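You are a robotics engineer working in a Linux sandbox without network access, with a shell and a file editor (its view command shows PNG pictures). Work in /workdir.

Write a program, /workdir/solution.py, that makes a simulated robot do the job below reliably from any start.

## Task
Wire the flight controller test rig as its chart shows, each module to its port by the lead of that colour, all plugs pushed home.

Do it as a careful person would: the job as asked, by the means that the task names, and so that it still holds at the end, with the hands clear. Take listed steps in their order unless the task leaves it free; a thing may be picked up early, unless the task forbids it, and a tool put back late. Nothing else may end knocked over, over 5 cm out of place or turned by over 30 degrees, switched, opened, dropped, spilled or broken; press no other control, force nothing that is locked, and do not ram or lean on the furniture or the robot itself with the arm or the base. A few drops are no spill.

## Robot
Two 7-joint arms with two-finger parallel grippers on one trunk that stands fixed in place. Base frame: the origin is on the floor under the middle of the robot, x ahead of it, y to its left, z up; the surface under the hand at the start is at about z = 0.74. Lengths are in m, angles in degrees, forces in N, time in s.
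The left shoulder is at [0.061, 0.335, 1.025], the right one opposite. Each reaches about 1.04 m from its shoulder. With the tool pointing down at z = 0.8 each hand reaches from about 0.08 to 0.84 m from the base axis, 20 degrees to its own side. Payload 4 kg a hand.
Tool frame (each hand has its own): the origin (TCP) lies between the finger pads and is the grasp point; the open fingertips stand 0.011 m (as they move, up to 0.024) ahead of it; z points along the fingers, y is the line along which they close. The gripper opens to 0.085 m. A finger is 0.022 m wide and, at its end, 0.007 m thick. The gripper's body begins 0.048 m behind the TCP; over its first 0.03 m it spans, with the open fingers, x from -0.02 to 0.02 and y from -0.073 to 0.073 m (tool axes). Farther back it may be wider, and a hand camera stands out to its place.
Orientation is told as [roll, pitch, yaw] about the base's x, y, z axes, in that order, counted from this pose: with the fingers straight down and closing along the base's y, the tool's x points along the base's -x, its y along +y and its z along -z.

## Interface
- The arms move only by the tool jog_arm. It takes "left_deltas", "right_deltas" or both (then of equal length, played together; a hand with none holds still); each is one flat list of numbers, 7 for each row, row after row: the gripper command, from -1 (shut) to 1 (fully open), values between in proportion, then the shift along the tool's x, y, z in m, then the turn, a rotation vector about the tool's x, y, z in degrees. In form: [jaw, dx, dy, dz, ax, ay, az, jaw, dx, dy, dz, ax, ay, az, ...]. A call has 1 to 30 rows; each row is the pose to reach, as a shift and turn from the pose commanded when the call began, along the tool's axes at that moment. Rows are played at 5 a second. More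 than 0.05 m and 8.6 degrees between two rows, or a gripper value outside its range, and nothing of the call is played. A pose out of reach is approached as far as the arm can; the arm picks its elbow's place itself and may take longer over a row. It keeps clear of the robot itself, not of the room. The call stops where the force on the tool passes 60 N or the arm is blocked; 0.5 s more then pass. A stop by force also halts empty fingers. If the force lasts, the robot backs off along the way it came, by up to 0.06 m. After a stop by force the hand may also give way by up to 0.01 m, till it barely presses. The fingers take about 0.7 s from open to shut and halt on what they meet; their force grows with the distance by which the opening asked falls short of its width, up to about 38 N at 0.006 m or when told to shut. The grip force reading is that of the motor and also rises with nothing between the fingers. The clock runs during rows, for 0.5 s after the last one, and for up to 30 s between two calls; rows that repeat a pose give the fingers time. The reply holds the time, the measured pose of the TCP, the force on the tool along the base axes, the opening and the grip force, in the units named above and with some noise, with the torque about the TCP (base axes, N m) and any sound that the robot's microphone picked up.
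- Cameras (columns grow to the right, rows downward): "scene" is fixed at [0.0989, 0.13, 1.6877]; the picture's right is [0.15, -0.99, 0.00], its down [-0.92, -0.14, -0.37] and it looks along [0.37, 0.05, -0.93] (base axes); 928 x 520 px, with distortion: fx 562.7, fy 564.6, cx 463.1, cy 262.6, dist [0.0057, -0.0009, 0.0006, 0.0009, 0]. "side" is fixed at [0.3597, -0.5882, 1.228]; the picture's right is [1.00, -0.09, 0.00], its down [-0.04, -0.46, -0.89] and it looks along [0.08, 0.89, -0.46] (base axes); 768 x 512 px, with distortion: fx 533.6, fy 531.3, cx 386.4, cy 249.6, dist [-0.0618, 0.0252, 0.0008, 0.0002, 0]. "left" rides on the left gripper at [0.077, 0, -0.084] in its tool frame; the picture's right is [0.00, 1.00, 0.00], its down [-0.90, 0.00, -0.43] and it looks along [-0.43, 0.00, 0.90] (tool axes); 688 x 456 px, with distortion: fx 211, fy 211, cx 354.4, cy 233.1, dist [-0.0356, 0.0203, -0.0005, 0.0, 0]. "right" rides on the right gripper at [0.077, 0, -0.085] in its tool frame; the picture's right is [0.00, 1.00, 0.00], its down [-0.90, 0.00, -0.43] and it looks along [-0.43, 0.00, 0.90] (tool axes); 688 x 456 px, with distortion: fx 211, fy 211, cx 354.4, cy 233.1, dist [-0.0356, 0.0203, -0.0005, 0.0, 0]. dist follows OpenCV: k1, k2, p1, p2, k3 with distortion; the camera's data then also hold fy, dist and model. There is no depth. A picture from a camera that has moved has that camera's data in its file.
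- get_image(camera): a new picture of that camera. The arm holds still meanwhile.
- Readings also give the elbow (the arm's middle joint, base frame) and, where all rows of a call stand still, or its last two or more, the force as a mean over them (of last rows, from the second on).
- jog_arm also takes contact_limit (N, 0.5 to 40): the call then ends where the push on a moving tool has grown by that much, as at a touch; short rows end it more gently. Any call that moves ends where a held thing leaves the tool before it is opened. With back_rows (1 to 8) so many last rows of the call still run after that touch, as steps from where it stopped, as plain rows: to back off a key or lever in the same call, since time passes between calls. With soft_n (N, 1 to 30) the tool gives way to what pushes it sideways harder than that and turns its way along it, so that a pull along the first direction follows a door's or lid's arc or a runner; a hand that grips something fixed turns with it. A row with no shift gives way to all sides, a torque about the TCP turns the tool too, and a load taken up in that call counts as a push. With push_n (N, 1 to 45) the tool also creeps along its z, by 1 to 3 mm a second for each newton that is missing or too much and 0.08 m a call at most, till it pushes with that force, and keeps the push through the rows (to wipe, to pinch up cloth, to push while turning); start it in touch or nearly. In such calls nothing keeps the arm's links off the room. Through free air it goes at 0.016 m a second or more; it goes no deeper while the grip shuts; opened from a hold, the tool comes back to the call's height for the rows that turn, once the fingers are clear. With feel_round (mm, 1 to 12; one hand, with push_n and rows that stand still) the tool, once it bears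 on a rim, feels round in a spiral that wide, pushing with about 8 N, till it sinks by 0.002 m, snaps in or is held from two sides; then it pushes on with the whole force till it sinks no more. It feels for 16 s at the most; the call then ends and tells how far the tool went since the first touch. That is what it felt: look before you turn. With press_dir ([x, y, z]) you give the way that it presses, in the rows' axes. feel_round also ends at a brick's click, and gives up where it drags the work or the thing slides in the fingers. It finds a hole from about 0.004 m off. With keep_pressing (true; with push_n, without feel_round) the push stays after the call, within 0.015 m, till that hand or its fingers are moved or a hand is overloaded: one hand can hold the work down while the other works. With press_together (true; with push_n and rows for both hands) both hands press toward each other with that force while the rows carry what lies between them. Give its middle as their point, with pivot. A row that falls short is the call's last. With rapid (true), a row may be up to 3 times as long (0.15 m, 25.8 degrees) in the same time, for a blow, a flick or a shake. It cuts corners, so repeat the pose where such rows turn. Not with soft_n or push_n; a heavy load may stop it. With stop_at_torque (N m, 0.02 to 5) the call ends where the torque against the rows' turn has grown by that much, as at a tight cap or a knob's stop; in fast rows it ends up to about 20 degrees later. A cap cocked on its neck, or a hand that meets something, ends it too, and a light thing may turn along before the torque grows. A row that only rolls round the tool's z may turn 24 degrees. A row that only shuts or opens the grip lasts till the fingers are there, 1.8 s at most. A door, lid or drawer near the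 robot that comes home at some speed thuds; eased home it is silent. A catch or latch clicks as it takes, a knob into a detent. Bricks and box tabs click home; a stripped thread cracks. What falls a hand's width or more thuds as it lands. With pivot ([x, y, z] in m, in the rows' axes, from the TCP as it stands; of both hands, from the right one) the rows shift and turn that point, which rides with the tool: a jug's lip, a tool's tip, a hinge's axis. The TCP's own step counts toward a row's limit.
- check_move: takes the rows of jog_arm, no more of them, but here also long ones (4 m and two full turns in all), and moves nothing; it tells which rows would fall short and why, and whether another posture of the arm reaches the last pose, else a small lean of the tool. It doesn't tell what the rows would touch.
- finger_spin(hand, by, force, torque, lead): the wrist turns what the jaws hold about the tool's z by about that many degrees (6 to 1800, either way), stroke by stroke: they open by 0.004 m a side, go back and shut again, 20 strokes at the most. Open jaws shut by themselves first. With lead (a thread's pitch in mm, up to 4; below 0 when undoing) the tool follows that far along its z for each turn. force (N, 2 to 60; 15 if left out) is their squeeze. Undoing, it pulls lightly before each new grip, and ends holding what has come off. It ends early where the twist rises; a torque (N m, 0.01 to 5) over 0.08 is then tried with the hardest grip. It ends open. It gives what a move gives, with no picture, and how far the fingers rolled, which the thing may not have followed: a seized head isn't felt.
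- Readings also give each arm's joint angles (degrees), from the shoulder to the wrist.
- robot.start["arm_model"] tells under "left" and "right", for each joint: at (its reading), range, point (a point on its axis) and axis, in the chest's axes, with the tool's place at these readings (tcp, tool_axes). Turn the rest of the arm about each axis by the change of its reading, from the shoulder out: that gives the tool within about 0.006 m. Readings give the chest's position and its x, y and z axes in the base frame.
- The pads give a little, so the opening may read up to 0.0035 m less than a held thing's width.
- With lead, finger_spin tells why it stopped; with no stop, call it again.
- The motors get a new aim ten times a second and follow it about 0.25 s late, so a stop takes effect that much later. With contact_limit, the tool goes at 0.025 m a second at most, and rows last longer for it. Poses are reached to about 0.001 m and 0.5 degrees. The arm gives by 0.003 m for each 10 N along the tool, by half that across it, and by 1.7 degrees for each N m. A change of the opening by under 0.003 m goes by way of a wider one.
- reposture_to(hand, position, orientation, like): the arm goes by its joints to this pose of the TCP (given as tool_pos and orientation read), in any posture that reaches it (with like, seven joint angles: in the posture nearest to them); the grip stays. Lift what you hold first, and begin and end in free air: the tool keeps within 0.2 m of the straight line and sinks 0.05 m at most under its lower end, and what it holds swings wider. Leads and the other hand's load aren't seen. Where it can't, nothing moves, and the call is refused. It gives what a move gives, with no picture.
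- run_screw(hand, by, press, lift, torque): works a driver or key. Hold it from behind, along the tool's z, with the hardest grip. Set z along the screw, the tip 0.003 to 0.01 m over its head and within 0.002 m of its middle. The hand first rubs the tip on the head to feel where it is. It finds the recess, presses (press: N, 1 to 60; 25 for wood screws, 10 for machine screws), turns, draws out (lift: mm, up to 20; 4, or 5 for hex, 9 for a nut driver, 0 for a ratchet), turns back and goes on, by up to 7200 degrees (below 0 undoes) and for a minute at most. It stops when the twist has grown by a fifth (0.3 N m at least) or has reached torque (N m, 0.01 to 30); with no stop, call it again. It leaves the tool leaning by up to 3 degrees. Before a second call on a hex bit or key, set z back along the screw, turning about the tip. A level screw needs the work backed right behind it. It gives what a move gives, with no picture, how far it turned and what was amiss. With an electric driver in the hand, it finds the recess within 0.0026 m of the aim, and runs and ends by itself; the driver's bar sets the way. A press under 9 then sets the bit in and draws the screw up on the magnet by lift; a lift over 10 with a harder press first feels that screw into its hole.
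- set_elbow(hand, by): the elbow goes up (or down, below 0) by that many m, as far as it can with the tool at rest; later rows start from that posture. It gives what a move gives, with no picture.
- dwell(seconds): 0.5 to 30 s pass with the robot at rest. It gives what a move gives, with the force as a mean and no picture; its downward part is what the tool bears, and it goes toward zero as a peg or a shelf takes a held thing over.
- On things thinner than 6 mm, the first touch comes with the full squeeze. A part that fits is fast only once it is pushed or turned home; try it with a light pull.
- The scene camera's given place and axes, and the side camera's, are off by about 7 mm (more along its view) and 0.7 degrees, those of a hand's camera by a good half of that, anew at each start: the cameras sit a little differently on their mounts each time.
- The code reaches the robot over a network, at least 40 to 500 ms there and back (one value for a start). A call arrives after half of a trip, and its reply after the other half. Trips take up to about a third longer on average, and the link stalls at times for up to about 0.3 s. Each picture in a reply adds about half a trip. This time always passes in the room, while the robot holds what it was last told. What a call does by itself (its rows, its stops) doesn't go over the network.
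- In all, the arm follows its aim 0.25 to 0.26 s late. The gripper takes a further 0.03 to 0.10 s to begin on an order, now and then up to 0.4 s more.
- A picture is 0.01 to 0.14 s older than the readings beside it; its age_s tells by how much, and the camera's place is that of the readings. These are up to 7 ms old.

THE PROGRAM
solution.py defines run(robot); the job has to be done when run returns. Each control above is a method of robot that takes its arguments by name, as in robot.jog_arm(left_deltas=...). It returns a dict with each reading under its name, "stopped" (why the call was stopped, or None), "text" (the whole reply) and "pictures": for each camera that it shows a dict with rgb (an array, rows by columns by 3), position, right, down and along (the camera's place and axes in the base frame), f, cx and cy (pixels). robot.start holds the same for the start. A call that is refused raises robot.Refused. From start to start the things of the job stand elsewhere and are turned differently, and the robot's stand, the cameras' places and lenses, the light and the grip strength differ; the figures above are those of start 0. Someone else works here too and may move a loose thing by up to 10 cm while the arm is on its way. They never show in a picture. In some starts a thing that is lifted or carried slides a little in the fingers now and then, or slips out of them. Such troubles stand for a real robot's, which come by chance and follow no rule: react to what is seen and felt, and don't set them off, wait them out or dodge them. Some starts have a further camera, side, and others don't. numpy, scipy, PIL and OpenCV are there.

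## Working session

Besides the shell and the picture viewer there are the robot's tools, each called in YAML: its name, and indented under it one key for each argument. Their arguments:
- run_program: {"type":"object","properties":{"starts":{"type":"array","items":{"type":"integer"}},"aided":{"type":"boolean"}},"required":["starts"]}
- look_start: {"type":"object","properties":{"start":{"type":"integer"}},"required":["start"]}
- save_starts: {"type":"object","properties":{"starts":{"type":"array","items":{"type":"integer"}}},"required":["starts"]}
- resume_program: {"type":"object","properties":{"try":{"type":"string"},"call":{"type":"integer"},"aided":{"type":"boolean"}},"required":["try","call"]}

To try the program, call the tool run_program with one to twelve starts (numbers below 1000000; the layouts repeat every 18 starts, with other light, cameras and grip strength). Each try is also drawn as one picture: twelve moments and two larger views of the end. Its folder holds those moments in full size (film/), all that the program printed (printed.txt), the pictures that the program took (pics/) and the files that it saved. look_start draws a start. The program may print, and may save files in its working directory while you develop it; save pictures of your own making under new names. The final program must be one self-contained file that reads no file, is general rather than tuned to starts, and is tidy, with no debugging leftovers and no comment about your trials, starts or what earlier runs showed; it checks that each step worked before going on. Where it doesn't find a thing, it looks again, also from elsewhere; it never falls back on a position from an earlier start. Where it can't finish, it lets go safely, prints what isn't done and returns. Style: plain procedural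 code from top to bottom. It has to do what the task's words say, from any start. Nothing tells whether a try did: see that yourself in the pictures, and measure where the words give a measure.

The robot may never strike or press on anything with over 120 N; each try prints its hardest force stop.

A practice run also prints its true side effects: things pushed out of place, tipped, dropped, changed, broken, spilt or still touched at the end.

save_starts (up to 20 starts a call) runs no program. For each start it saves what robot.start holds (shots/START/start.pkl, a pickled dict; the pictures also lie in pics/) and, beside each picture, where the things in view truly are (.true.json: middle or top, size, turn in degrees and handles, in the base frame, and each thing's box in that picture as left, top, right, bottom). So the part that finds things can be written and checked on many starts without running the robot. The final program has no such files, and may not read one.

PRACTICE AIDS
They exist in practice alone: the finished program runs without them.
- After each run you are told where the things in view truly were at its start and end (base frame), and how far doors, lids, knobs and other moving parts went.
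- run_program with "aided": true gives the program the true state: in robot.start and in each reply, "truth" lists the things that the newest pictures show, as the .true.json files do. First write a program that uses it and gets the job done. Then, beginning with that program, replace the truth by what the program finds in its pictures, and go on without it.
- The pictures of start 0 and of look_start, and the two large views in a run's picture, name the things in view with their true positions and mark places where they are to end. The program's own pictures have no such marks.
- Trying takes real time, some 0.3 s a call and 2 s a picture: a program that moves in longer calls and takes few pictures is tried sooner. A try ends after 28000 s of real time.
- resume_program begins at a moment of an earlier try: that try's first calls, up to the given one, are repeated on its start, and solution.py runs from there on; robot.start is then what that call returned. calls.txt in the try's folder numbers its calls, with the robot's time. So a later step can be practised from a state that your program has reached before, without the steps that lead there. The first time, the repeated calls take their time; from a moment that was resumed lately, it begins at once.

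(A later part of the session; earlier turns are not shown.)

View /workdir/tmp/m.png

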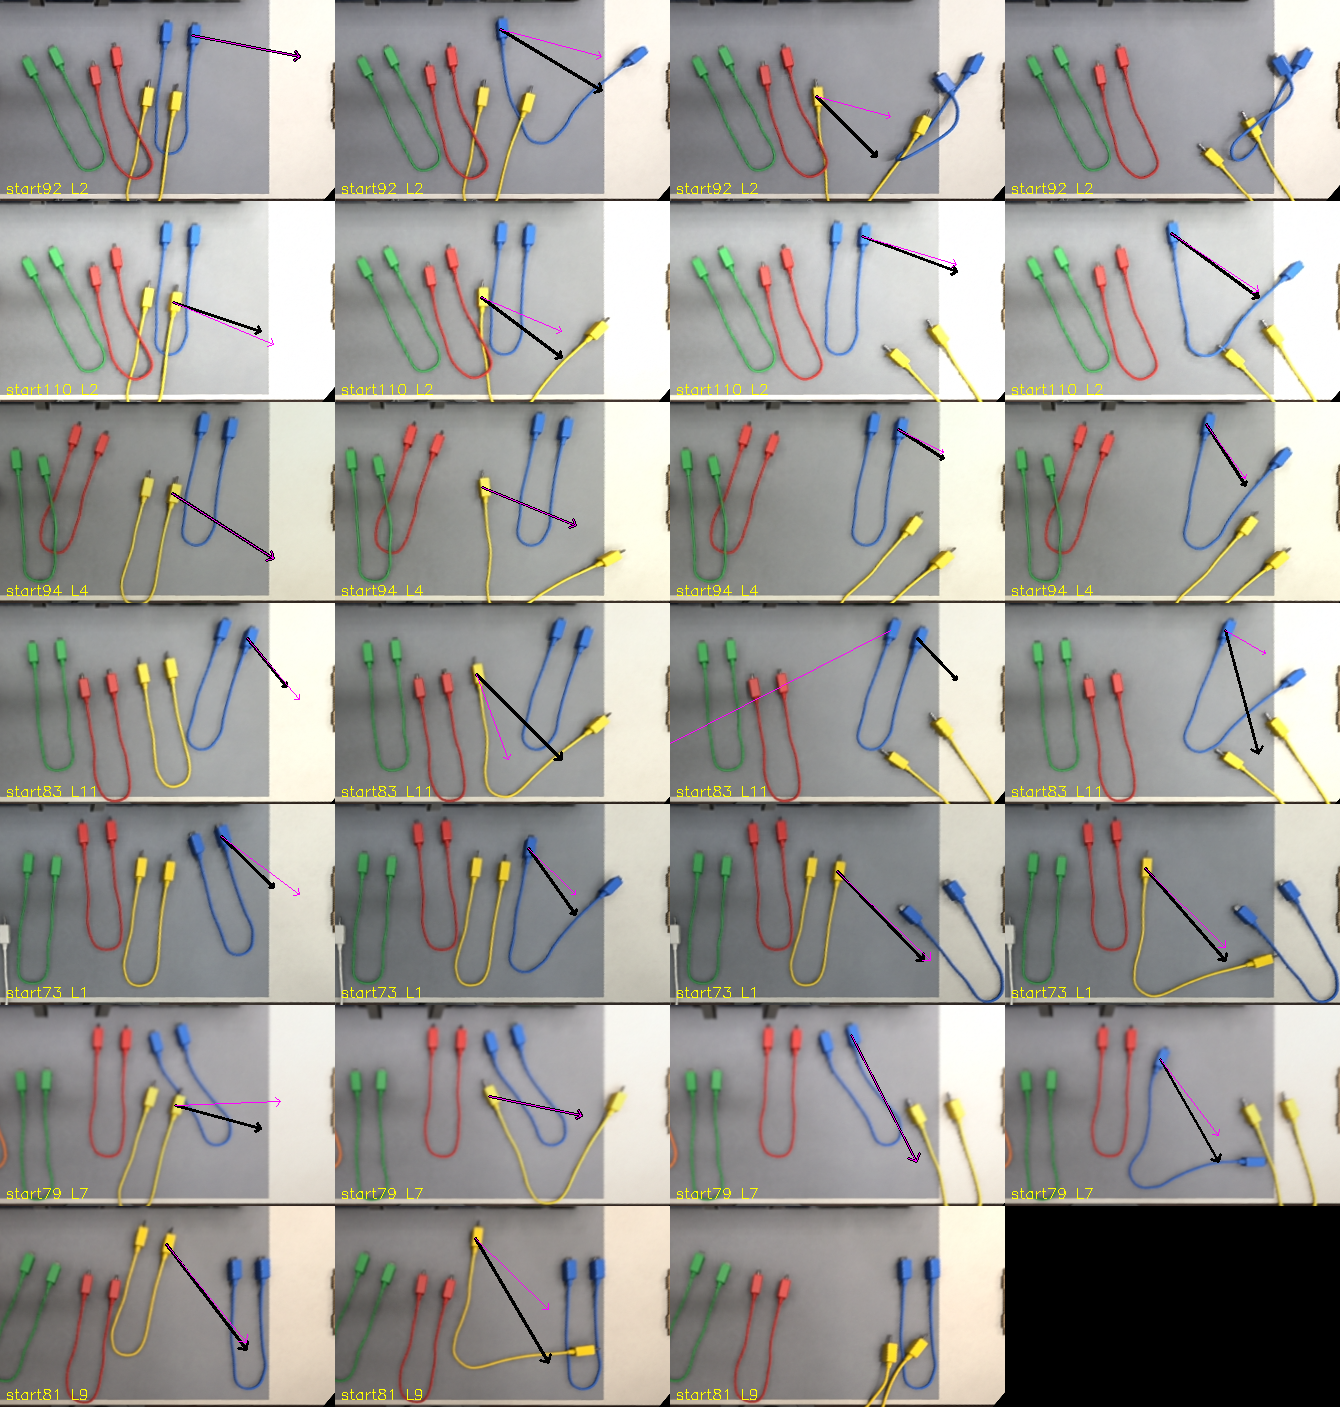

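```bash
cd /workdir && ls && wc -l src/*.py && cat build.sh && grep -n "CROSS\|crossing_cost" -r src
```

```text
build.sh
dev_base.py
dv.py
fake.py
firsts.py
geo.py
kin.py
lg.py
lg.sh
old
pics
runs
shots
show.py
sim.py
solution.py
src
start0
t1.py
t10.py
t11.py
t12.py
t13.py
t14.py
t15.py
t16.py
t17.py
t18.py
t19.py
t2.py
t20.py
t21.py
t22.py
t23.py
t24.py
t25.py
t26.py
t27.py
t28.py
t29.py
t3.py
t30.py
t31.py
t32.py
t33.py
t34.py
t35.py
t36.py
t37.py
t38.py
t39.py
t4.py
t40.py
t41.py
t42.py
t43.py
t44.py
t45.py
t46.py
t47.py
t48.py
t49.py
t5.py
t50.py
t51.py
t52.py
t53.py
t54.py
t55.py
t56.py
t57.py
t6.py
t7.py
t8.py
t9.py
tmp
   61 src/a_head.py
   64 src/b_camera.py
  100 src/c_rig.py
  112 src/d_motion.py
   86 src/e_survey.py
  182 src/f_plugs.py
   95 src/g_grip.py
  240 src/h_plan.py
  280 src/i_handle.py
   20 src/x_collect.py
   68 src/x_run.py
   28 src/x_test.py
   39 src/z_dev.py
 1375 total
#!/bin/bash
cd /workdir
if [ "$1" = final ]; then cat src/[a-w]_*.py src/x_run.py | grep -v '# dev$' > solution.py; else cat src/[a-w]_*.py src/${1:-x_run}.py src/z_dev.py > solution.py; fi
python3 -c "import ast;ast.parse(open('solution.py').read())" && wc -l solution.py
src/h_plan.py:121:def crossing_cost(held, other, side, targets):
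src/h_plan.py:125:    return CROSS * ramp(beyond, -0.028, 0.0)
src/h_plan.py:174:    first = first + crossing_cost(held, other, side, spots)
src/h_plan.py:178:    second = second + crossing_cost(after[kept, None], spots[kept, None], -side, spots)
```

```bash
cd /workdir && cat src/h_plan.py
```

```text
# ---------------------------------------------------------------- planning the next move

def home_of(socket):
    return np.array([-BODY[0], SOCKETS[socket][0]])


def heading_of(direction):
    return np.degrees(np.arctan2(direction[..., 1], direction[..., 0]))


def distance(one, other):
    return np.linalg.norm(one - other, axis=-1)


def sockets_of(colour, side):
    """A lead's two sockets: for side 1 the left one first, for side -1 the right one."""
    return sorted(CHART[colour], key=lambda name: -side * SOCKETS[name][0])


def middle_of(sheet, colour, plug):
    return np.vstack([plug[:2], sheet["xy"][sheet["masks"][colour] > 0.5]]).mean(0)


def side_of(job, sheet, loose, colour, grip):
    """1 if a grip takes a lead's left end, -1 for its right one; and where the other end is.

    A lead has a lasting bend in its middle, and that stays on the robot's side only as long as the ends keep their sides."""
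    home = [name for name in CHART[colour] if name in job["wired"] and name != grip.get("socket")]
    if home:
        return 1 if home[0] == sockets_of(colour, -1)[0] else -1, home_of(home[0])
    middle = middle_of(sheet, colour, grip["target"])
    ends = [plug[:2] for plug in loose[colour]] + [home_of(name) for name in CHART[colour] if name in job["wired"]]
    ends.sort(key=lambda end: distance(end, grip["target"][:2]))
    chord = [*ends[0], heading_of(ends[1] - ends[0])] if len(ends) == 2 else grip["target"]
    bulge = -in_plug_frame(np.array(chord), middle)[1]
    if grip["kind"] == "socket":
        bulge -= 0.015 if grip["socket"] == sockets_of(colour, 1)[0] else -0.015
    side = 1 if bulge > 0 else -1
    return side, ends[1] if len(ends) == 2 else grip["target"][:2] - 0.02 * side * turn_z(grip["target"][2])[:2, 1]


def bend_of(one, other, side):
    """Where a lead's bend comes to lie between its end of this side and its other end."""
    span = side * (one - other)
    width = np.maximum(np.linalg.norm(span, axis=-1, keepdims=True), 1e-6)
    return (one + other) / 2 + span[..., ::-1] * [-1, 1] / width * np.sqrt(np.maximum(LEG ** 2 - width ** 2 / 4, 0))


def loop_outline(colour):
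    """The part of the mat that a lead covers once both its plugs are home."""
    right, left = sorted(SOCKETS[name][0] for name in CHART[colour])
    depth, middle = bend_of(*map(home_of, sockets_of(colour, 1)), 1)
    return [(0, left), (-0.06, left), (depth, middle + 0.015), (depth, middle - 0.015), (-0.06, right), (0, right)]


def along_line(sheet, field, start, end):
    """A map's values at points spread along straight lines."""
    return look_up(sheet, field, start[..., None, :] + (end - start)[..., None, :] * np.linspace(0.1, 1, 9)[:, None])


def cables_of(sheet, colours):
    """A map of where these leads lie, without the specks of false colour where two others cross."""
    marked = cv2.GaussianBlur(sum((sheet["masks"][colour] for colour in colours), np.zeros(sheet["known"].shape)), (0, 0), 1.5) > 0.3
    _, labels, sizes, _ = cv2.connectedComponentsWithStats(marked.astype(np.uint8))
    return marked & (sizes[labels, cv2.CC_STAT_AREA] > 150)


def track_tangles(job, sheet):
    """Notes which leads have crossed ever since the start, and which lie under the one that was moved last."""
    cables = {colour: cables_of(sheet, [colour]) for colour in CHART}
    near = {colour: distance_to(sheet, cable) < 0.003 for colour, cable in cables.items()}
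    crossed = [(one, other) for one, other in permutations(CHART, 2) if (near[one] & cables[other]).sum() > 10]
    job["hooked"] = [pair for pair in job["hooked"] if pair in crossed]
    for moved in job["moved"][-1:]:
        if set(CHART[moved]) <= job["wired"]:
            loop = distance_to(sheet, ~draw(sheet, [loop_outline(moved)])) > 0.005
            job["pinned"] |= {colour for colour, cable in cables.items() if (cable & loop).sum() > 150}
        # The loops of the last two leads do not cross, so the one that has come to lie on top can go in first.
        earlier, later = job["order"][-2:]
        if moved == later and (later, earlier) in crossed and (later, earlier) not in job["hooked"]:
            job["order"][-2:] = later, earlier


def cost_maps(job, sheet, loose, colour, reserved):
    """What it costs at each place to have a lead's plug lie, land, stay, pass or be dragged, its bend sweep by and its cable lie.

    The reserved leads go in before this one: it should neither cover them nor lie where their loops will come.
    Passing a plug over a lead that may be hooked into this one would wind the two together."""
    x, y = np.moveaxis(sheet["xy"], -1, 0)
    others = [other for other in CHART if other != colour and not set(CHART[other]) <= job["wired"]]
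    any_cable = distance_to(sheet, other_masks(sheet, colour) > 0.4)
    hooked = [other for other in others if (colour, other) in job["hooked"]]
    loose_cable, earlier_cable, hooked_cable = (distance_to(sheet, cables_of(sheet, colours)) for colours in (others, reserved, hooked))
    loose_plug = distance_to(sheet, draw(sheet, [plug_outline(plug) for other in others for plug in loose[other]]))
    loops = draw(sheet, [loop_outline(other) for other in reserved])
    from_loops = distance_to(sheet, loops) - distance_to(sheet, ~loops)
    span = distance(from_rig(job["rig"], np.dstack([x, y, 0 * x]))[..., :2], SHOULDER)
    right_end = MAT[1] if colour == "white" else TABLE[1]
    crowded = 5 * ramp(-any_cable, -0.028, -0.008) ** 2 + 8 * ramp(-loose_plug, -0.04, -0.015) ** 2
    awkward = (5 * ramp(x, -0.08, -0.03) + 6 * ramp(y, 0.24, 0.28) + 18 * ramp(-x, 0.235, 0.285)
               + 10 * ramp(right_end - y, -0.045, -0.01) + 10 * ramp(-span, -0.28, -0.22) + 10 * ramp(span, 0.69, 0.76))
    return {"lie": crowded + awkward, "land": cv2.GaussianBlur(crowded + awkward, (0, 0), 0.012 / sheet["step"]),
            "stay": 15 * ramp(-from_loops, -0.04, -0.02) + 4 * ramp(-from_loops, -0.09, -0.04) + 60 * np.maximum(-from_loops, 0),
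            "drag": 12 * ramp(-loose_cable, -0.03, -0.01) + 2 * ramp(-any_cable, -0.02, -0.005),
            "sweep": 12 * ramp(-loose_plug, -0.03, -0.005) + 6 * ramp(-loose_cable, -0.015, -0.005),
            "cable": ((30 if reserved else 12) * ramp(-loose_plug, -0.025, -0.005) + 4 * ramp(-loose_cable, -0.015, -0.005)
                      + 3 * (from_loops < 0) + 10 * ramp(y, WALL - 0.02, WALL + 0.02) + 10 * ramp(x, -0.03, 0.0)
                      + 3 * ramp(right_end - y, 0.0, 0.03)),
            "cover": 15 * ramp(-earlier_cable, -0.02, -0.005), "pass": 8 * ramp(-hooked_cable, -0.02, -0.012)}


def lying_cost(sheet, maps, held, other, side):
    """The cost of a lead's cable when its held plug ends at one place and its other plug lies at another."""
    bend = bend_of(held, other, side)
    cable = sum(along_line(sheet, maps["cable"], end, bend).mean(-1) for end in (held, other))
    return cable + 20 * ramp(side * (other - held)[..., 1], -0.045, -0.015)


def crossing_cost(held, other, side, targets):
    """The cost of laying a lead's held plug on or beyond its own other leg."""
    leg, way = bend_of(held, other, side) - other, targets - other
    beyond = side * (leg[..., 0] * way[..., 1] - leg[..., 1] * way[..., 0]) / np.linalg.norm(leg, axis=-1)
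    return CROSS * ramp(beyond, -0.028, 0.0)


def sweeping_cost(sheet, maps, bend, end, last_bend):
    """The cost of what a lead's bend and the leg to this end sweep over on their way to the bend's last place."""
    return np.maximum(*(along_line(sheet, maps["sweep"], start, last_bend).max(-1) for start in (bend, (bend + end) / 2)))


def carry(sheet, maps, held, other, side, targets):
    """Where a lead's other plug ends, and what it costs, if the held one is carried low to each of the targets."""
    apart = distance(targets, other)
    dragged = np.maximum(apart - TAUT, 0)
    after = other + (targets - other) * (dragged / np.maximum(apart, 1e-6))[..., None]
    drag = along_line(sheet, maps["drag"], other, after).max(-1) * ramp(dragged, 0, 0.03) + 8 * dragged
    stirred = (look_up(sheet, maps["lie"], after) + 0.5) * ramp(apart, 0.1, TAUT) * (1 + ramp(dragged, 0, 0.05))
    pushed = 15 * np.maximum(bend_of(held, other, side)[..., 0] - bend_of(targets, after, side)[..., 0] - 0.03, 0)
    wound = along_line(sheet, maps["pass"], held, targets)[..., 1:].max(-1)
    return after, 1 + lying_cost(sheet, maps, targets, after, side) + drag + stirred + pushed + wound + distance(targets, held)


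def free_spots(sheet, maps, held):
    """The places to which a plug can be taken from where it is, and what it costs to have it lie there."""
    spots = plane_grid(np.array([-0.165, -0.06]), [0, 1], [1, 0], 0.31, 0.09, 0.01).reshape(-1, 2)
    cost = look_up(sheet, maps["lie"], spots) + 100 * (distance(spots, held) < 0.04)
    kept = cost <= max(8, np.median(cost))
    return spots[kept], cost[kept]


def lying_pose(spot, other, side):
    """A spot with the heading in which a lead's plug lies at ease there."""
    return np.array([*spot, np.clip(heading_of(0.85 * spot + 0.15 * other - bend_of(spot, other, side)), -90, 90)])


def refuge(sheet, maps, held, other, side):
    """The best spot for a held plug that leaves its lead's other plug where it is, and the cost of that."""
    spots, cost = free_spots(sheet, maps, held)
    cost = cost + carry(sheet, maps, held, other, side, spots)[1] + 1000 * (distance(spots, other) > 0.26)
    return lying_pose(spots[cost.argmin()], other, side), cost.min()


def plan_clearing(sheet, maps, held, other, side):
    """The first of at most two low carries that take both plugs of a lead out of the reserved loops."""
    def in_the_way(one, two, side):
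        bend = bend_of(one, two, side)
        return 12 * distance(one, two) + sum(look_up(sheet, maps["stay"], end) + along_line(sheet, maps["cover"], end, bend).mean(-1)
                                             for end in (one, two))

    spots, lie = free_spots(sheet, maps, held)
    after, first = carry(sheet, maps, held, other, side, spots)
    first = first + crossing_cost(held, other, side, spots)
    cost = first + lie + in_the_way(spots, after, side)
    kept = np.argsort(cost)[:150]
    last, second = carry(sheet, maps, after[kept, None], spots[kept, None], -side, spots)
    second = second + crossing_cost(after[kept, None], spots[kept, None], -side, spots)
    cost[kept] = np.minimum(cost[kept], (first + lie)[kept] + (second + lie + in_the_way(spots, last, -side)).min(1))
    best = cost.argmin()
    return {"spot": lying_pose(spots[best], after[best], side), "cost": cost[best], "present": in_the_way(held, other, side)}


def plan_wiring(job, sheet, maps, colour, held, other, side):
    """The ways to put a free lead's first plug in: a low carry, at once or after a step towards the socket, or a lift-out.

    A lift-out leaves a kink behind the held plug, so it is kept for leads that are caught or would catch others."""
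    socket, next_socket = sockets_of(colour, side)
    home, next_home = home_of(socket), home_of(next_socket)
    last_bend = bend_of(home, next_home, side)
    snarled = (sweeping_cost(sheet, maps, bend_of(held, other, side), other, last_bend) + 10 * (distance(held, other) < 0.03)
               + 15 * (colour in job["pinned"]))
    spots, lie = free_spots(sheet, maps, held)
    after, first = carry(sheet, maps, held, other, side, spots)
    staged = first + lie + carry(sheet, maps, after, spots, -side, next_home)[1] + 3 + distance(spots, home) / 0.03
    heading, apart = heading_of(spots - [-0.06, home[1]]), distance(spots, home)
    landed = (look_up(sheet, maps["land"], spots) + lying_cost(sheet, maps, home, spots, side)
              + sweeping_cost(sheet, maps, bend_of(home, spots, side), spots, last_bend)
              + 4 * ramp(-apart, -0.19, -0.13) + 1000 * (apart > 0.26) + 8 * ramp(side * (spots - home)[:, 1], -0.11, 0.0)
              + 3 * ramp(np.abs(heading), 115, 160) + 4 * ramp(-roll_margin(job, spots, heading), -45, -20))
    step, landing, spot = staged.argmin(), spots[landed.argmin()], refuge(sheet, maps, held, other, side)[0]
    return [{"spot": lying_pose(spots[step], after[step], side), "cost": staged[step] + snarled},
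            {"socket": socket, "spot": spot, "cost": carry(sheet, maps, held, other, side, home)[1] + snarled},
            {"socket": socket, "spot": spot, "landing": landing, "late_spot": refuge(sheet, maps, home, landing, side)[0],
             "cost": landed.min() + (10 if SOCKETS[socket][1] == "usb" else 7)}]


def plan_moves(job, sheet, loose, colour, reserved):
    """The moves that can be made with a lead: into a socket, or out of the way if loops are reserved.

    Each names a spot at which the held plug is laid down if it does not go in."""
    maps, moves = cost_maps(job, sheet, loose, colour, reserved), []
    for grip in choose_grips(job, sheet, loose, colour, not reserved):
        held, (side, other) = grip["target"][:2], side_of(job, sheet, loose, colour, grip)
        socket, next_socket = sockets_of(colour, side)
        spot, cost = refuge(sheet, maps, held, other, side)
        if reserved:
            plans = [plan_clearing(sheet, maps, held, other, side)]
        elif not can_plug_in(grip):
            plans = [{"spot": spot, "cost": cost + 5}]
        elif grip["kind"] == "socket":
            plans = plan_wiring(job, sheet, maps, colour, held, other, side)[-1:]
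            plans[0]["cost"] = 0.0
        elif next_socket in job["wired"]:
            plans = [{"socket": socket, "spot": spot, "cost": 0.0}]
        else:
            plans = plan_wiring(job, sheet, maps, colour, held, other, side)
        moves += [{"colour": colour, "grip": grip, "socket": None, "landing": None, **plan, "cost": float(plan["cost"] + grip["cost"])}
                  for plan in plans]
    return moves


def choose_move(job, sheet, loose, leads):
    """The next move: loose leads are taken out from where the first open lead's loop will lie, then that lead is plugged in."""
    room = distance_to(sheet, draw(sheet, [loop_outline(leads[0])]))
    moves = [move for rank, other in enumerate(leads)
             if rank and job["moved"].count(other) < 5 and not job["wired"] & set(CHART[other])
             and any(look_up(sheet, room, plug[:2]) < 0.025 for plug in loose[other])
             for move in plan_moves(job, sheet, loose, other, leads[:rank]) if move["cost"] < move["present"] - 1]
    return min(moves or plan_moves(job, sheet, loose, leads[0], []), key=lambda move: move["cost"], default=None)
```

```bash
cd /workdir && cat src/a_head.py src/b_camera.py src/c_rig.py src/d_motion.py src/e_survey.py
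```

```text
"""Wires the flight controller test rig: each module to its port by the lead that the chart names."""
from itertools import permutations

import cv2
import numpy as np
from scipy.optimize import least_squares
from scipy.spatial.transform import Rotation

# The chart: lead colour -> (module, port).
CHART = {"green": ("COMPASS", "C"), "yellow": ("RECEIVER", "A"), "white": ("CAMERA", "E"),
         "blue": ("VIDEO", "B"), "orange": ("MOTORS", "F"), "red": ("POWER", "D")}
ORDER = ("red", "orange", "green", "white", "yellow", "blue")

# The rig's frame: origin on the table under the middle of its face, x into it, y to the left, z up.
SOCKETS = {"COMPASS": (0.245, "usb"), "RECEIVER": (0.195, "jack"), "CAMERA": (0.145, "jack"),
           "A": (0.095, "jack"), "B": (0.057, "usb"), "C": (0.019, "usb"),
           "D": (-0.019, "barrel"), "E": (-0.057, "jack"), "F": (-0.095, "barrel"),
           "VIDEO": (-0.145, "usb"), "MOTORS": (-0.195, "barrel"), "POWER": (-0.245, "barrel")}
SOCKET_HEIGHT = 0.036
SOCKET_MOUTH = {"usb": (0.0102, 0.0043), "jack": (0.0051, 0.0051), "barrel": (0.0071, 0.0071)}
RIG_HEIGHT, RIG_DEPTH, RIG_HALF = 0.074, 0.05, 0.266
TABLE_Z = 0.74

MAT = (-0.292, -0.309, 0.335)  # its front, right and left edges
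TABLE = (-0.298, -0.395)  # the front edge, and where the next workplace begins on the right
WALL = 0.34

# A plug's body: half its length, width and height. Hues are taken against the grey of the mat.
BODY = np.array([0.014, 0.007, 0.0065])
TIP = {"usb": 0.007, "barrel": 0.009, "jack": 0.014}
HUES = {"red": (-25, 13), "orange": (13, 39), "yellow": (39, 80), "green": (100, 165), "blue": (195, 250)}

WORST_MISFIT, MOST_MOVES, MOST_CHECKS = 0.3, 20, 8
# A lead lies in a V with legs this long, and drags one plug along once the other is this far from it.
LEG, TAUT = 0.178, 0.29
# The held plug's way from a freely hanging lead to a lying one: its distance from the other plug's place, and its height.
LAYING_PATH = ((0.04, 0.42), (0.04, 0.375), (0.11, 0.32), (0.17, 0.24), (0.22, 0.15))
CARRY_HEIGHT, HANDOVER_HEIGHT = 0.125, 0.15
NOSE_SAG = 0.001  # how far a plug that is held by its nose hangs under the fingers' middle

FULL_OPENING, WIDE_OPENING, GRIP_OPENING, LIGHT_GRIP = 0.085, 0.036, 0.024, 0.0123
# The openings at which the fingers close on a plug: by its flat faces, by its sides, or from corner to corner.
ON_FACES, ON_SIDES, ON_CORNERS = (0.012, 0.01355), (0.01355, 0.0158), (0.0178, 0.0198)
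FINGER_LENGTH, FINGER_HALF = 0.0242, 0.011
# The hand's outline by distance behind the fingertips: how far it stands out ahead, to the camera's side and sideways.
OUTLINE = np.array([[0.0, 0.011, 0.011, 0.020], [0.03, 0.011, 0.011, 0.022], [0.045, 0.018, 0.018, 0.042],
                    [0.08, 0.02, 0.02, 0.062], [0.085, 0.02, 0.11, 0.067], [0.11, 0.04, 0.11, 0.067],
                    [0.13, 0.045, 0.11, 0.05], [0.35, 0.06, 0.11, 0.06]])
SHOULDER, WRIST_LENGTH = np.array([0.061, 0.335]), 0.31
# Joint angles that turn the left wrist over, high above the table and with the elbow away from the wall.
POSTURES = [[50, 0, 15, 85, 0, 90], [75, 12, 55, 84, 45, 30], [82, 20, 80, 85, 115, -45], [82, 28, 90, 103, 151, -79]]
WORKING_ROLL = 14.0
# The right arm's joint angles out of the way, and with its fingers pointing to the left, ready to help.
RIGHT_PARKED, RIGHT_READY = [-25, 12, 0, 85, 0, 83, 70], [-53, 59, -34, 121, -50, 70, 69]
VIEWPOINTS = ((-0.135, 0.0, 0.245), (-0.10, -0.18, 0.22), (-0.08, 0.16, 0.22))

DOWN = np.diag([-1.0, 1.0, -1.0])
UP = np.array([0.0, 0.0, 1.0])
CORNERS = np.array([[x, y, z] for x in (-1, 1) for y in (-1, 1) for z in (-1, 1)], float)


# ---------------------------------------------------------------- geometry and cameras

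def attitude(roll, pitch, yaw):
    """The tool's axes (columns) for an orientation as the robot tells it."""
    return Rotation.from_euler("xyz", [roll, pitch, yaw], degrees=True).as_matrix() @ DOWN


def orientation_of(axes):
    return Rotation.from_matrix(axes @ DOWN).as_euler("xyz", degrees=True)


def turn_z(angle):
    return Rotation.from_euler("z", angle, degrees=True).as_matrix()


def wrap(angle):
    return (np.asarray(angle) + 180.0) % 360.0 - 180.0


def make_view(picture, mount=np.zeros(6)):
    """A picture with its camera's place and axes, corrected by the mount's shift and turn."""
    axes = np.array([picture["right"], picture["down"], picture["along"]], float).T
    return {"rgb": picture["rgb"], "origin": np.array(picture["position"], float) + axes @ mount[:3],
            "axes": axes @ Rotation.from_rotvec(mount[3:]).as_matrix(),
            "f": np.array([picture["f"], picture.get("fy", picture["f"])], float),
            "c": np.array([picture["cx"], picture["cy"]], float),
            "dist": np.array(picture.get("dist", np.zeros(5)), float)}


def project(view, points):
    """Pixels of points in the base frame; those far outside the lens's field go far off the picture."""
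    cam = (np.asarray(points, float) - view["origin"]) @ view["axes"]
    depth = np.maximum(cam[..., 2], 1e-6)
    x, y = cam[..., 0] / depth, cam[..., 1] / depth
    k1, k2, p1, p2, k3 = view["dist"]
    r2 = x * x + y * y
    gain = 1 + r2 * (k1 + r2 * (k2 + r2 * k3))
    flat = np.stack([x * gain + 2 * p1 * x * y + p2 * (r2 + 2 * x * x),
                     y * gain + p1 * (r2 + 2 * y * y) + 2 * p2 * x * y], -1)
    return np.where((r2 < 4.5)[..., None], flat * view["f"] + view["c"], -1000.0)


def sample(image, pixels):
    """Picture values at a two-dimensional array of pixels, zero outside the picture."""
    pixels = pixels.astype(np.float32)
    return cv2.remap(image, pixels[..., 0], pixels[..., 1], cv2.INTER_LINEAR)


def plane_grid(centre, col_axis, row_axis, half_cols, half_rows, step):
    """Points of a rectangular patch about a centre, as rows by columns by 3."""
    cols = np.arange(-round(half_cols / step), round(half_cols / step) + 1) * step
    rows = np.arange(-round(half_rows / step), round(half_rows / step) + 1) * step
    return centre + cols[None, :, None] * np.asarray(col_axis) + rows[:, None, None] * np.asarray(row_axis)


def from_rig(rig, points):
    """Base frame from the rig's frame; rig is x, y, z and yaw."""
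    return np.asarray(points, float) @ turn_z(rig[3]).T + rig[:3]


def to_rig(rig, points):
    return (np.asarray(points, float) - rig[:3]) @ turn_z(rig[3])


# ---------------------------------------------------------------- finding the rig

def rig_features(rgb):
    """Blueness, greenness and brightness, which tell the rig's parts from the mat."""
    r, g, b = np.moveaxis(rgb.astype(np.float32), -1, 0)
    total = r + g + b + 30
    return np.dstack([2 * (b - r) / total, 3 * (g - (r + b) / 2) / total, total / 700])


def rig_template(step):
    """The rig's top with a margin of mat, rows along the rig's x and columns along its y."""
    grid = plane_grid(np.zeros(3), [0, 1, 0], [1, 0, 0], RIG_HALF + 0.01, RIG_DEPTH / 2, step)
    x, y = np.abs(grid[..., 0]), np.abs(grid[..., 1])
    picture = np.full(grid.shape, (95, 100, 108), np.uint8)
    picture[y < 0.114] = (50, 80, 150)
    picture[(y < 0.062) & (x < 0.016)] = (40, 115, 70)
    for middle, colour in ((0.145, (175, 175, 172)), (0.195, (120, 165, 125)), (0.245, (175, 175, 172))):
        picture[np.abs(y - middle) < 0.021] = colour
    return rig_features(picture)


def find_rig(view):
    """The rig's rough place from its top in one picture, and how well that matched."""
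    step, best = 0.003, (-1.0, None)
    template = rig_template(step)
    for yaw in np.arange(-21.0, 21.1, 1.5):
        axes = turn_z(yaw)
        grid = plane_grid(np.array([0.6, 0.15, TABLE_Z + RIG_HEIGHT]), axes[:, 1], axes[:, 0], 0.7, 0.33, step)
        flat = rig_features(sample(view["rgb"], project(view, grid)))
        _, score, _, (col, row) = cv2.minMaxLoc(cv2.matchTemplate(flat, template, cv2.TM_CCOEFF_NORMED))
        if score > best[0]:
            middle = grid[row + template.shape[0] // 2, col + template.shape[1] // 2] - axes[:, 0] * RIG_DEPTH / 2
            best = (score, np.array([middle[0], middle[1], TABLE_Z, yaw]))
    return best


def socket_point(rig, name):
    return from_rig(rig, [0.0, SOCKETS[name][0], SOCKET_HEIGHT])


def find_socket(view, rig, name, reach):
    """The pixel of a socket's dark mouth within reach of where it is expected, or None."""
    step, axes, kind = 0.00025, turn_z(rig[3]), SOCKETS[name][1]
    width, height = SOCKET_MOUTH[kind]
    centre = socket_point(rig, name)
    corners = project(view, centre + np.array([np.zeros(3), axes[:, 1] * 0.001, UP * 0.001]))
    per_mm = np.linalg.svd(corners[1:] - corners[0], compute_uv=False)[1]
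    if per_mm < 0.45:
        return None
    local = plane_grid(np.zeros(3), [0, 1, 0], [0, 0, 1], width / 2 + 0.0035, height / 2 + 0.0035, step)
    across, upward = np.abs(local[..., 1]) / (width / 2), np.abs(local[..., 2]) / (height / 2)
    mouth = np.maximum(across, upward) < 1 if kind == "usb" else np.hypot(across, upward) < 1
    template = cv2.GaussianBlur(1 - mouth.astype(np.float32), (0, 0), 0.0005 / per_mm / step)
    grid = plane_grid(centre, axes[:, 1], UP, width / 2 + 0.0035 + reach, height / 2 + 0.0035 + reach, step)
    patch = sample(view["rgb"][..., 1].astype(np.float32), project(view, grid))
    match = cv2.matchTemplate(patch, template, cv2.TM_CCOEFF_NORMED)
    _, score, _, (col, row) = cv2.minMaxLoc(match)
    if score < 0.85 or not (0 < row < match.shape[0] - 1 and 0 < col < match.shape[1] - 1):
        return None
    window = np.s_[row:row + template.shape[0], col:col + template.shape[1]]
    rim = np.median(patch[window][template > 0.95])
    if rim < 25:
        return None
    near = cv2.dilate(mouth.astype(np.uint8), np.ones((13, 13), np.uint8))
    dark = np.clip((0.85 - patch[window] / rim) / 0.3, 0, 1) * near
    if dark.sum() < 0.4 * mouth.sum():
        return None
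    return project(view, np.tensordot(dark, grid[window], 2) / dark.sum())


def fit_rig(pictures, rig, mount):
    """Fits the rig's place and the camera's mount to the sockets seen in pictures from several sides.

    Returns both, the number of sockets that agree, and their mean miss in pixels."""
    state, miss = np.r_[rig, mount], np.array([9.0])
    for reach, scale in ((0.012, 2.0), (0.006, 0.5), (0.003, 0.2)):
        seen = []
        for picture in pictures:
            view = make_view(picture, state[4:])
            found = {name: find_socket(view, state[:4], name, reach) for name in SOCKETS}
            found = {name: pixel for name, pixel in found.items() if pixel is not None}
            if found:
                points = [[0.0, SOCKETS[name][0], SOCKET_HEIGHT] for name in found]
                seen.append((picture, np.array(points), np.array(list(found.values()))))
        if not seen:
            return rig, mount, 0, 9.0

        def misfit(s):
            parts = [project(make_view(picture, s[4:]), from_rig(s[:4], points)) - pixels
                     for picture, points, pixels in seen]
            return np.r_[np.vstack(parts).ravel(), s[4:7] * 30, s[7:] * 15, (s[2] - TABLE_Z) * 30]

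        units = np.r_[[0.001] * 3, 0.2, [0.001] * 3, [0.005] * 3]
        state = least_squares(misfit, state, x_scale=units, loss="soft_l1", f_scale=scale).x
        fit = least_squares(misfit, state, x_scale=units, loss="cauchy", f_scale=scale)
        state, miss = fit.x, np.linalg.norm(fit.fun[:-7].reshape(-1, 2), axis=1)
    good = miss < 0.7
    return state[:4], state[4:], int(good.sum()), float(miss[good].mean()) if good.any() else 9.0




# ---------------------------------------------------------------- moving the hands

def hand_axes(yaw, tilt=0.0, lean=0.0):
    """The tool's axes with the fingers pointing ahead by tilt and to the left by lean, turned about the vertical by yaw."""
    return attitude(lean, -tilt, yaw)


def pose(job, hand="left"):
    reading = job["reading"]
    return np.array(reading[hand + "_tool_pos"], float), attitude(*reading[hand + "_orientation"])


def row_between(start, goal):
    """The shift and turn from one pose to another, along the axes of the first."""
    return np.r_[start[1].T @ (goal[0] - start[0]), Rotation.from_matrix(start[1].T @ goal[1]).as_rotvec(degrees=True)]


def is_near(one, other, shift, turn):
    row = row_between(one, other)
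    return np.linalg.norm(row[:3]) < shift and np.linalg.norm(row[3:]) < turn


def note(job, reading):
    job["reading"] = reading
    job["heard"] += [line for line in reading["text"].splitlines() if line.startswith("heard")]


def jog(job, rows, hand="left", **options):
    """Plays rows of shift and turn with the hand's present opening. Returns why it stopped, or None."""
    jaw = float(np.clip(2 * job["opening"][hand] / FULL_OPENING - 1, -1, 1))
    flat = [float(value) for row in rows for value in (jaw, *row)]
    note(job, job["robot"].jog_arm(**{hand + "_deltas": flat}, **options))
    return job["reading"]["stopped"]


def travel(job, goals, step=0.035, rest=1, **options):
    """Takes the left hand through goals, each a place and axes, in straight lines. Returns whether it got there.

    It always turns by way of the forward heading, so that the wrist is not wound up."""
    start = place, axes = pose(job)
    path = []
    for goal, goal_axes in goals:
        angles = orientation_of(axes)
        turn = orientation_of(goal_axes) - angles
        count = int(np.ceil(max(1, np.linalg.norm(goal - place) / step, np.abs(turn).sum() / 8)))
        path += [(place + (goal - place) * part, attitude(*(angles + turn * part))) for part in np.arange(1, count + 1) / count]
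        place, axes = goal, goal_axes
    path += path[-1:] * rest
    for first in range(0, len(path), 22):
        piece = path[first:first + 22]
        if jog(job, [row_between(start, goal) for goal in piece], **options) or not is_near(pose(job), piece[-1], 0.008, 3.5):
            return False
        start = piece[-1]
    return True


def move_right(job, goal, step=0.025, **options):
    """Takes the right hand to a pose by the shortest way, and corrects what it is still off. Returns whether it got there."""
    for _ in range(3):
        row = row_between(pose(job, "right"), goal)
        count = int(np.ceil(max(1, np.linalg.norm(row[:3]) / step, np.linalg.norm(row[3:]) / 8)))
        if jog(job, [row * min(number / count, 1) for number in range(1, count + 3)], "right", **options):
            return False
        if is_near(pose(job, "right"), goal, 0.001, 1.0):
            break
    return is_near(pose(job, "right"), goal, 0.004, 3.5)


def settle(job, goal, tolerance=0.0005, tries=3):
    """Corrects what the left hand is still off from a pose."""
    for _ in range(tries):
        if not is_near(pose(job), goal, tolerance, 0.46):
            travel(job, [goal])


def set_opening(job, opening, hand="left"):
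    """Opens or shuts a hand where it stands and returns the width reached."""
    job["opening"][hand] = opening
    jog(job, [np.zeros(6)], hand)
    return job["reading"][hand + "_grip_width"]


def take_picture(job):
    return job["robot"].get_image(camera="left")["pictures"]["left"]


def take_view(job):
    return make_view(take_picture(job), job["mount"])


def raised(goal, by):
    return goal[0] + by * UP, goal[1]


def within_reach(goal):
    """A pose tipped from or towards the shoulder so that the wrist stays where the arm reaches well at that height."""
    place, axes = goal
    outward = np.r_[place[:2] - SHOULDER, 0.0]
    span = np.linalg.norm(outward)
    shortest, longest = (np.interp(place[2] - TABLE_Z, [0.05, 0.13, 0.25, 0.42], limits)
                         for limits in ([0.245, 0.28, 0.32, 0.40], [0.72, 0.70, 0.60, 0.47]))
    slant = axes[:, 2] @ outward / span
    wanted = np.clip(slant, min((span - longest) / WRIST_LENGTH, 0.8), max((span - shortest) / WRIST_LENGTH, 0.0))
    turn = np.cross(outward / span, UP) * (np.arcsin(wanted) - np.arcsin(slant))
    return place, Rotation.from_rotvec(turn).as_matrix() @ axes


def above(goal, height=CARRY_HEIGHT):
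    """A pose, raised if need be to this height of the tool over the table."""
    return within_reach(raised(goal, max(0.0, TABLE_Z + height - goal[0][2])))


# ---------------------------------------------------------------- getting ready

def arm_at(job, joints, hand="left"):
    """A tool's place and axes at these joint angles, and a point on each joint's axis."""
    start = job["robot"].start
    model = start["arm_model"][hand]
    turn, shift, points = np.eye(3), np.array(start["chest position"], float), []
    for at, point, axis, angle in zip(model["at"], np.array(model["point"]), np.array(model["axis"]), joints):
        points.append(turn @ point + shift)
        spin = Rotation.from_rotvec(axis * (angle - at), degrees=True).as_matrix()
        turn, shift = turn @ spin, shift + turn @ (point - spin @ point)
    return turn @ model["tcp"] + shift, turn @ np.array(model["tool_axes"]).T, points


def take_posture(job, goal, joints, hand="left"):
    """Takes an arm by its joints to a pose, in the posture nearest to these angles. Returns whether it got there."""
    try:
        note(job, job["robot"].reposture_to(hand=hand, position=goal[0].tolist(), orientation=orientation_of(goal[1]).tolist(),
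                                            like=[float(angle) for angle in joints]))
    except job["robot"].Refused:
        return False
    return not job["reading"]["stopped"]


def take_joints(job, joints, hand="left"):
    return take_posture(job, arm_at(job, joints, hand)[:2], joints, hand)


def ease_arm(job):
    """Swings the elbow back to its working side, where the joints have most room; the hand ends where it was."""
    place, axes = pose(job)

    def strain(joints):
        at, at_axes, points = arm_at(job, joints)
        elbow, wrist = points[3] - points[1], points[5] - points[1]
        right = np.cross(wrist, UP)
        swing = np.degrees(np.arctan2(elbow @ right, elbow @ np.cross(right, wrist) / np.linalg.norm(wrist)))
        wanted = np.interp(np.degrees(np.arctan2(wrist[1], wrist[0])), [-65, -25], [25, 42])
        return np.r_[(at - place) * 300, Rotation.from_matrix(at_axes.T @ axes).as_rotvec(degrees=True), swing - wanted]

    now = np.array(job["reading"]["left_joint angles"])
    if abs(strain(now)[-1]) > 10:
        seed = now if now[5] < 0 < now[1] else [*POSTURES[-1], WORKING_ROLL]
        take_posture(job, (place, axes), least_squares(strain, seed, max_nfev=40).x)


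def move_over(job, goal):
    """Takes the hand up and across to over a pose, and eases the arm there. Returns whether it got there."""
    arrived = travel(job, [above(pose(job)), above(goal)], step=0.025)
    if arrived:
        ease_arm(job)
    return arrived


def make_room(job):
    """Parks the right hand and brings the left arm into a posture in which its wrist can turn far both ways."""
    rolls = np.linspace(job["reading"]["left_joint angles"][6], WORKING_ROLL, len(POSTURES) + 1)[1:]
    return take_joints(job, RIGHT_PARKED, "right") and all(take_joints(job, joints) for joints in np.c_[POSTURES, rolls])


def rig_pose(job, ahead, left, height, yaw=0.0, tilt=0.0):
    """A pose of the hand told in the rig's frame."""
    return from_rig(job["rig"], [ahead, left, height]), hand_axes(job["rig"][3] + yaw, tilt)


def measure_rig(job):
    """Finds the rig from above, then measures it and the hand camera's mount on its sockets from nearby."""
    for left in (0.2, 0.05, 0.3):
        travel(job, [(np.array([0.40, left, 1.02]), hand_axes(0))])
        score, job["rig"] = find_rig(take_view(job))
        if score > 0.45:
            break
    else:
        return False
    pictures = []
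    for looks in ([(-0.09, -0.05, 0.09, 0, 12)],
                  [(-0.06, -0.19, 0.07, 0, 18), (-0.065, -0.17, 0.07, -30, 5), (-0.06, -0.08, 0.07, 35, 18),
                   (-0.06, 0.08, 0.07, -30, 12), (-0.065, 0.16, 0.07, 25, 5)]):
        for look in looks:
            travel(job, [rig_pose(job, *look)], rest=3)
            pictures.append(take_picture(job))
        job["rig"], job["mount"], count, miss = fit_rig(pictures, job["rig"], job["mount"])
        print("rig", job["rig"].round(4), "mount", job["mount"].round(4), count, miss)  # dev
    return count >= 15 and miss < 0.35
```

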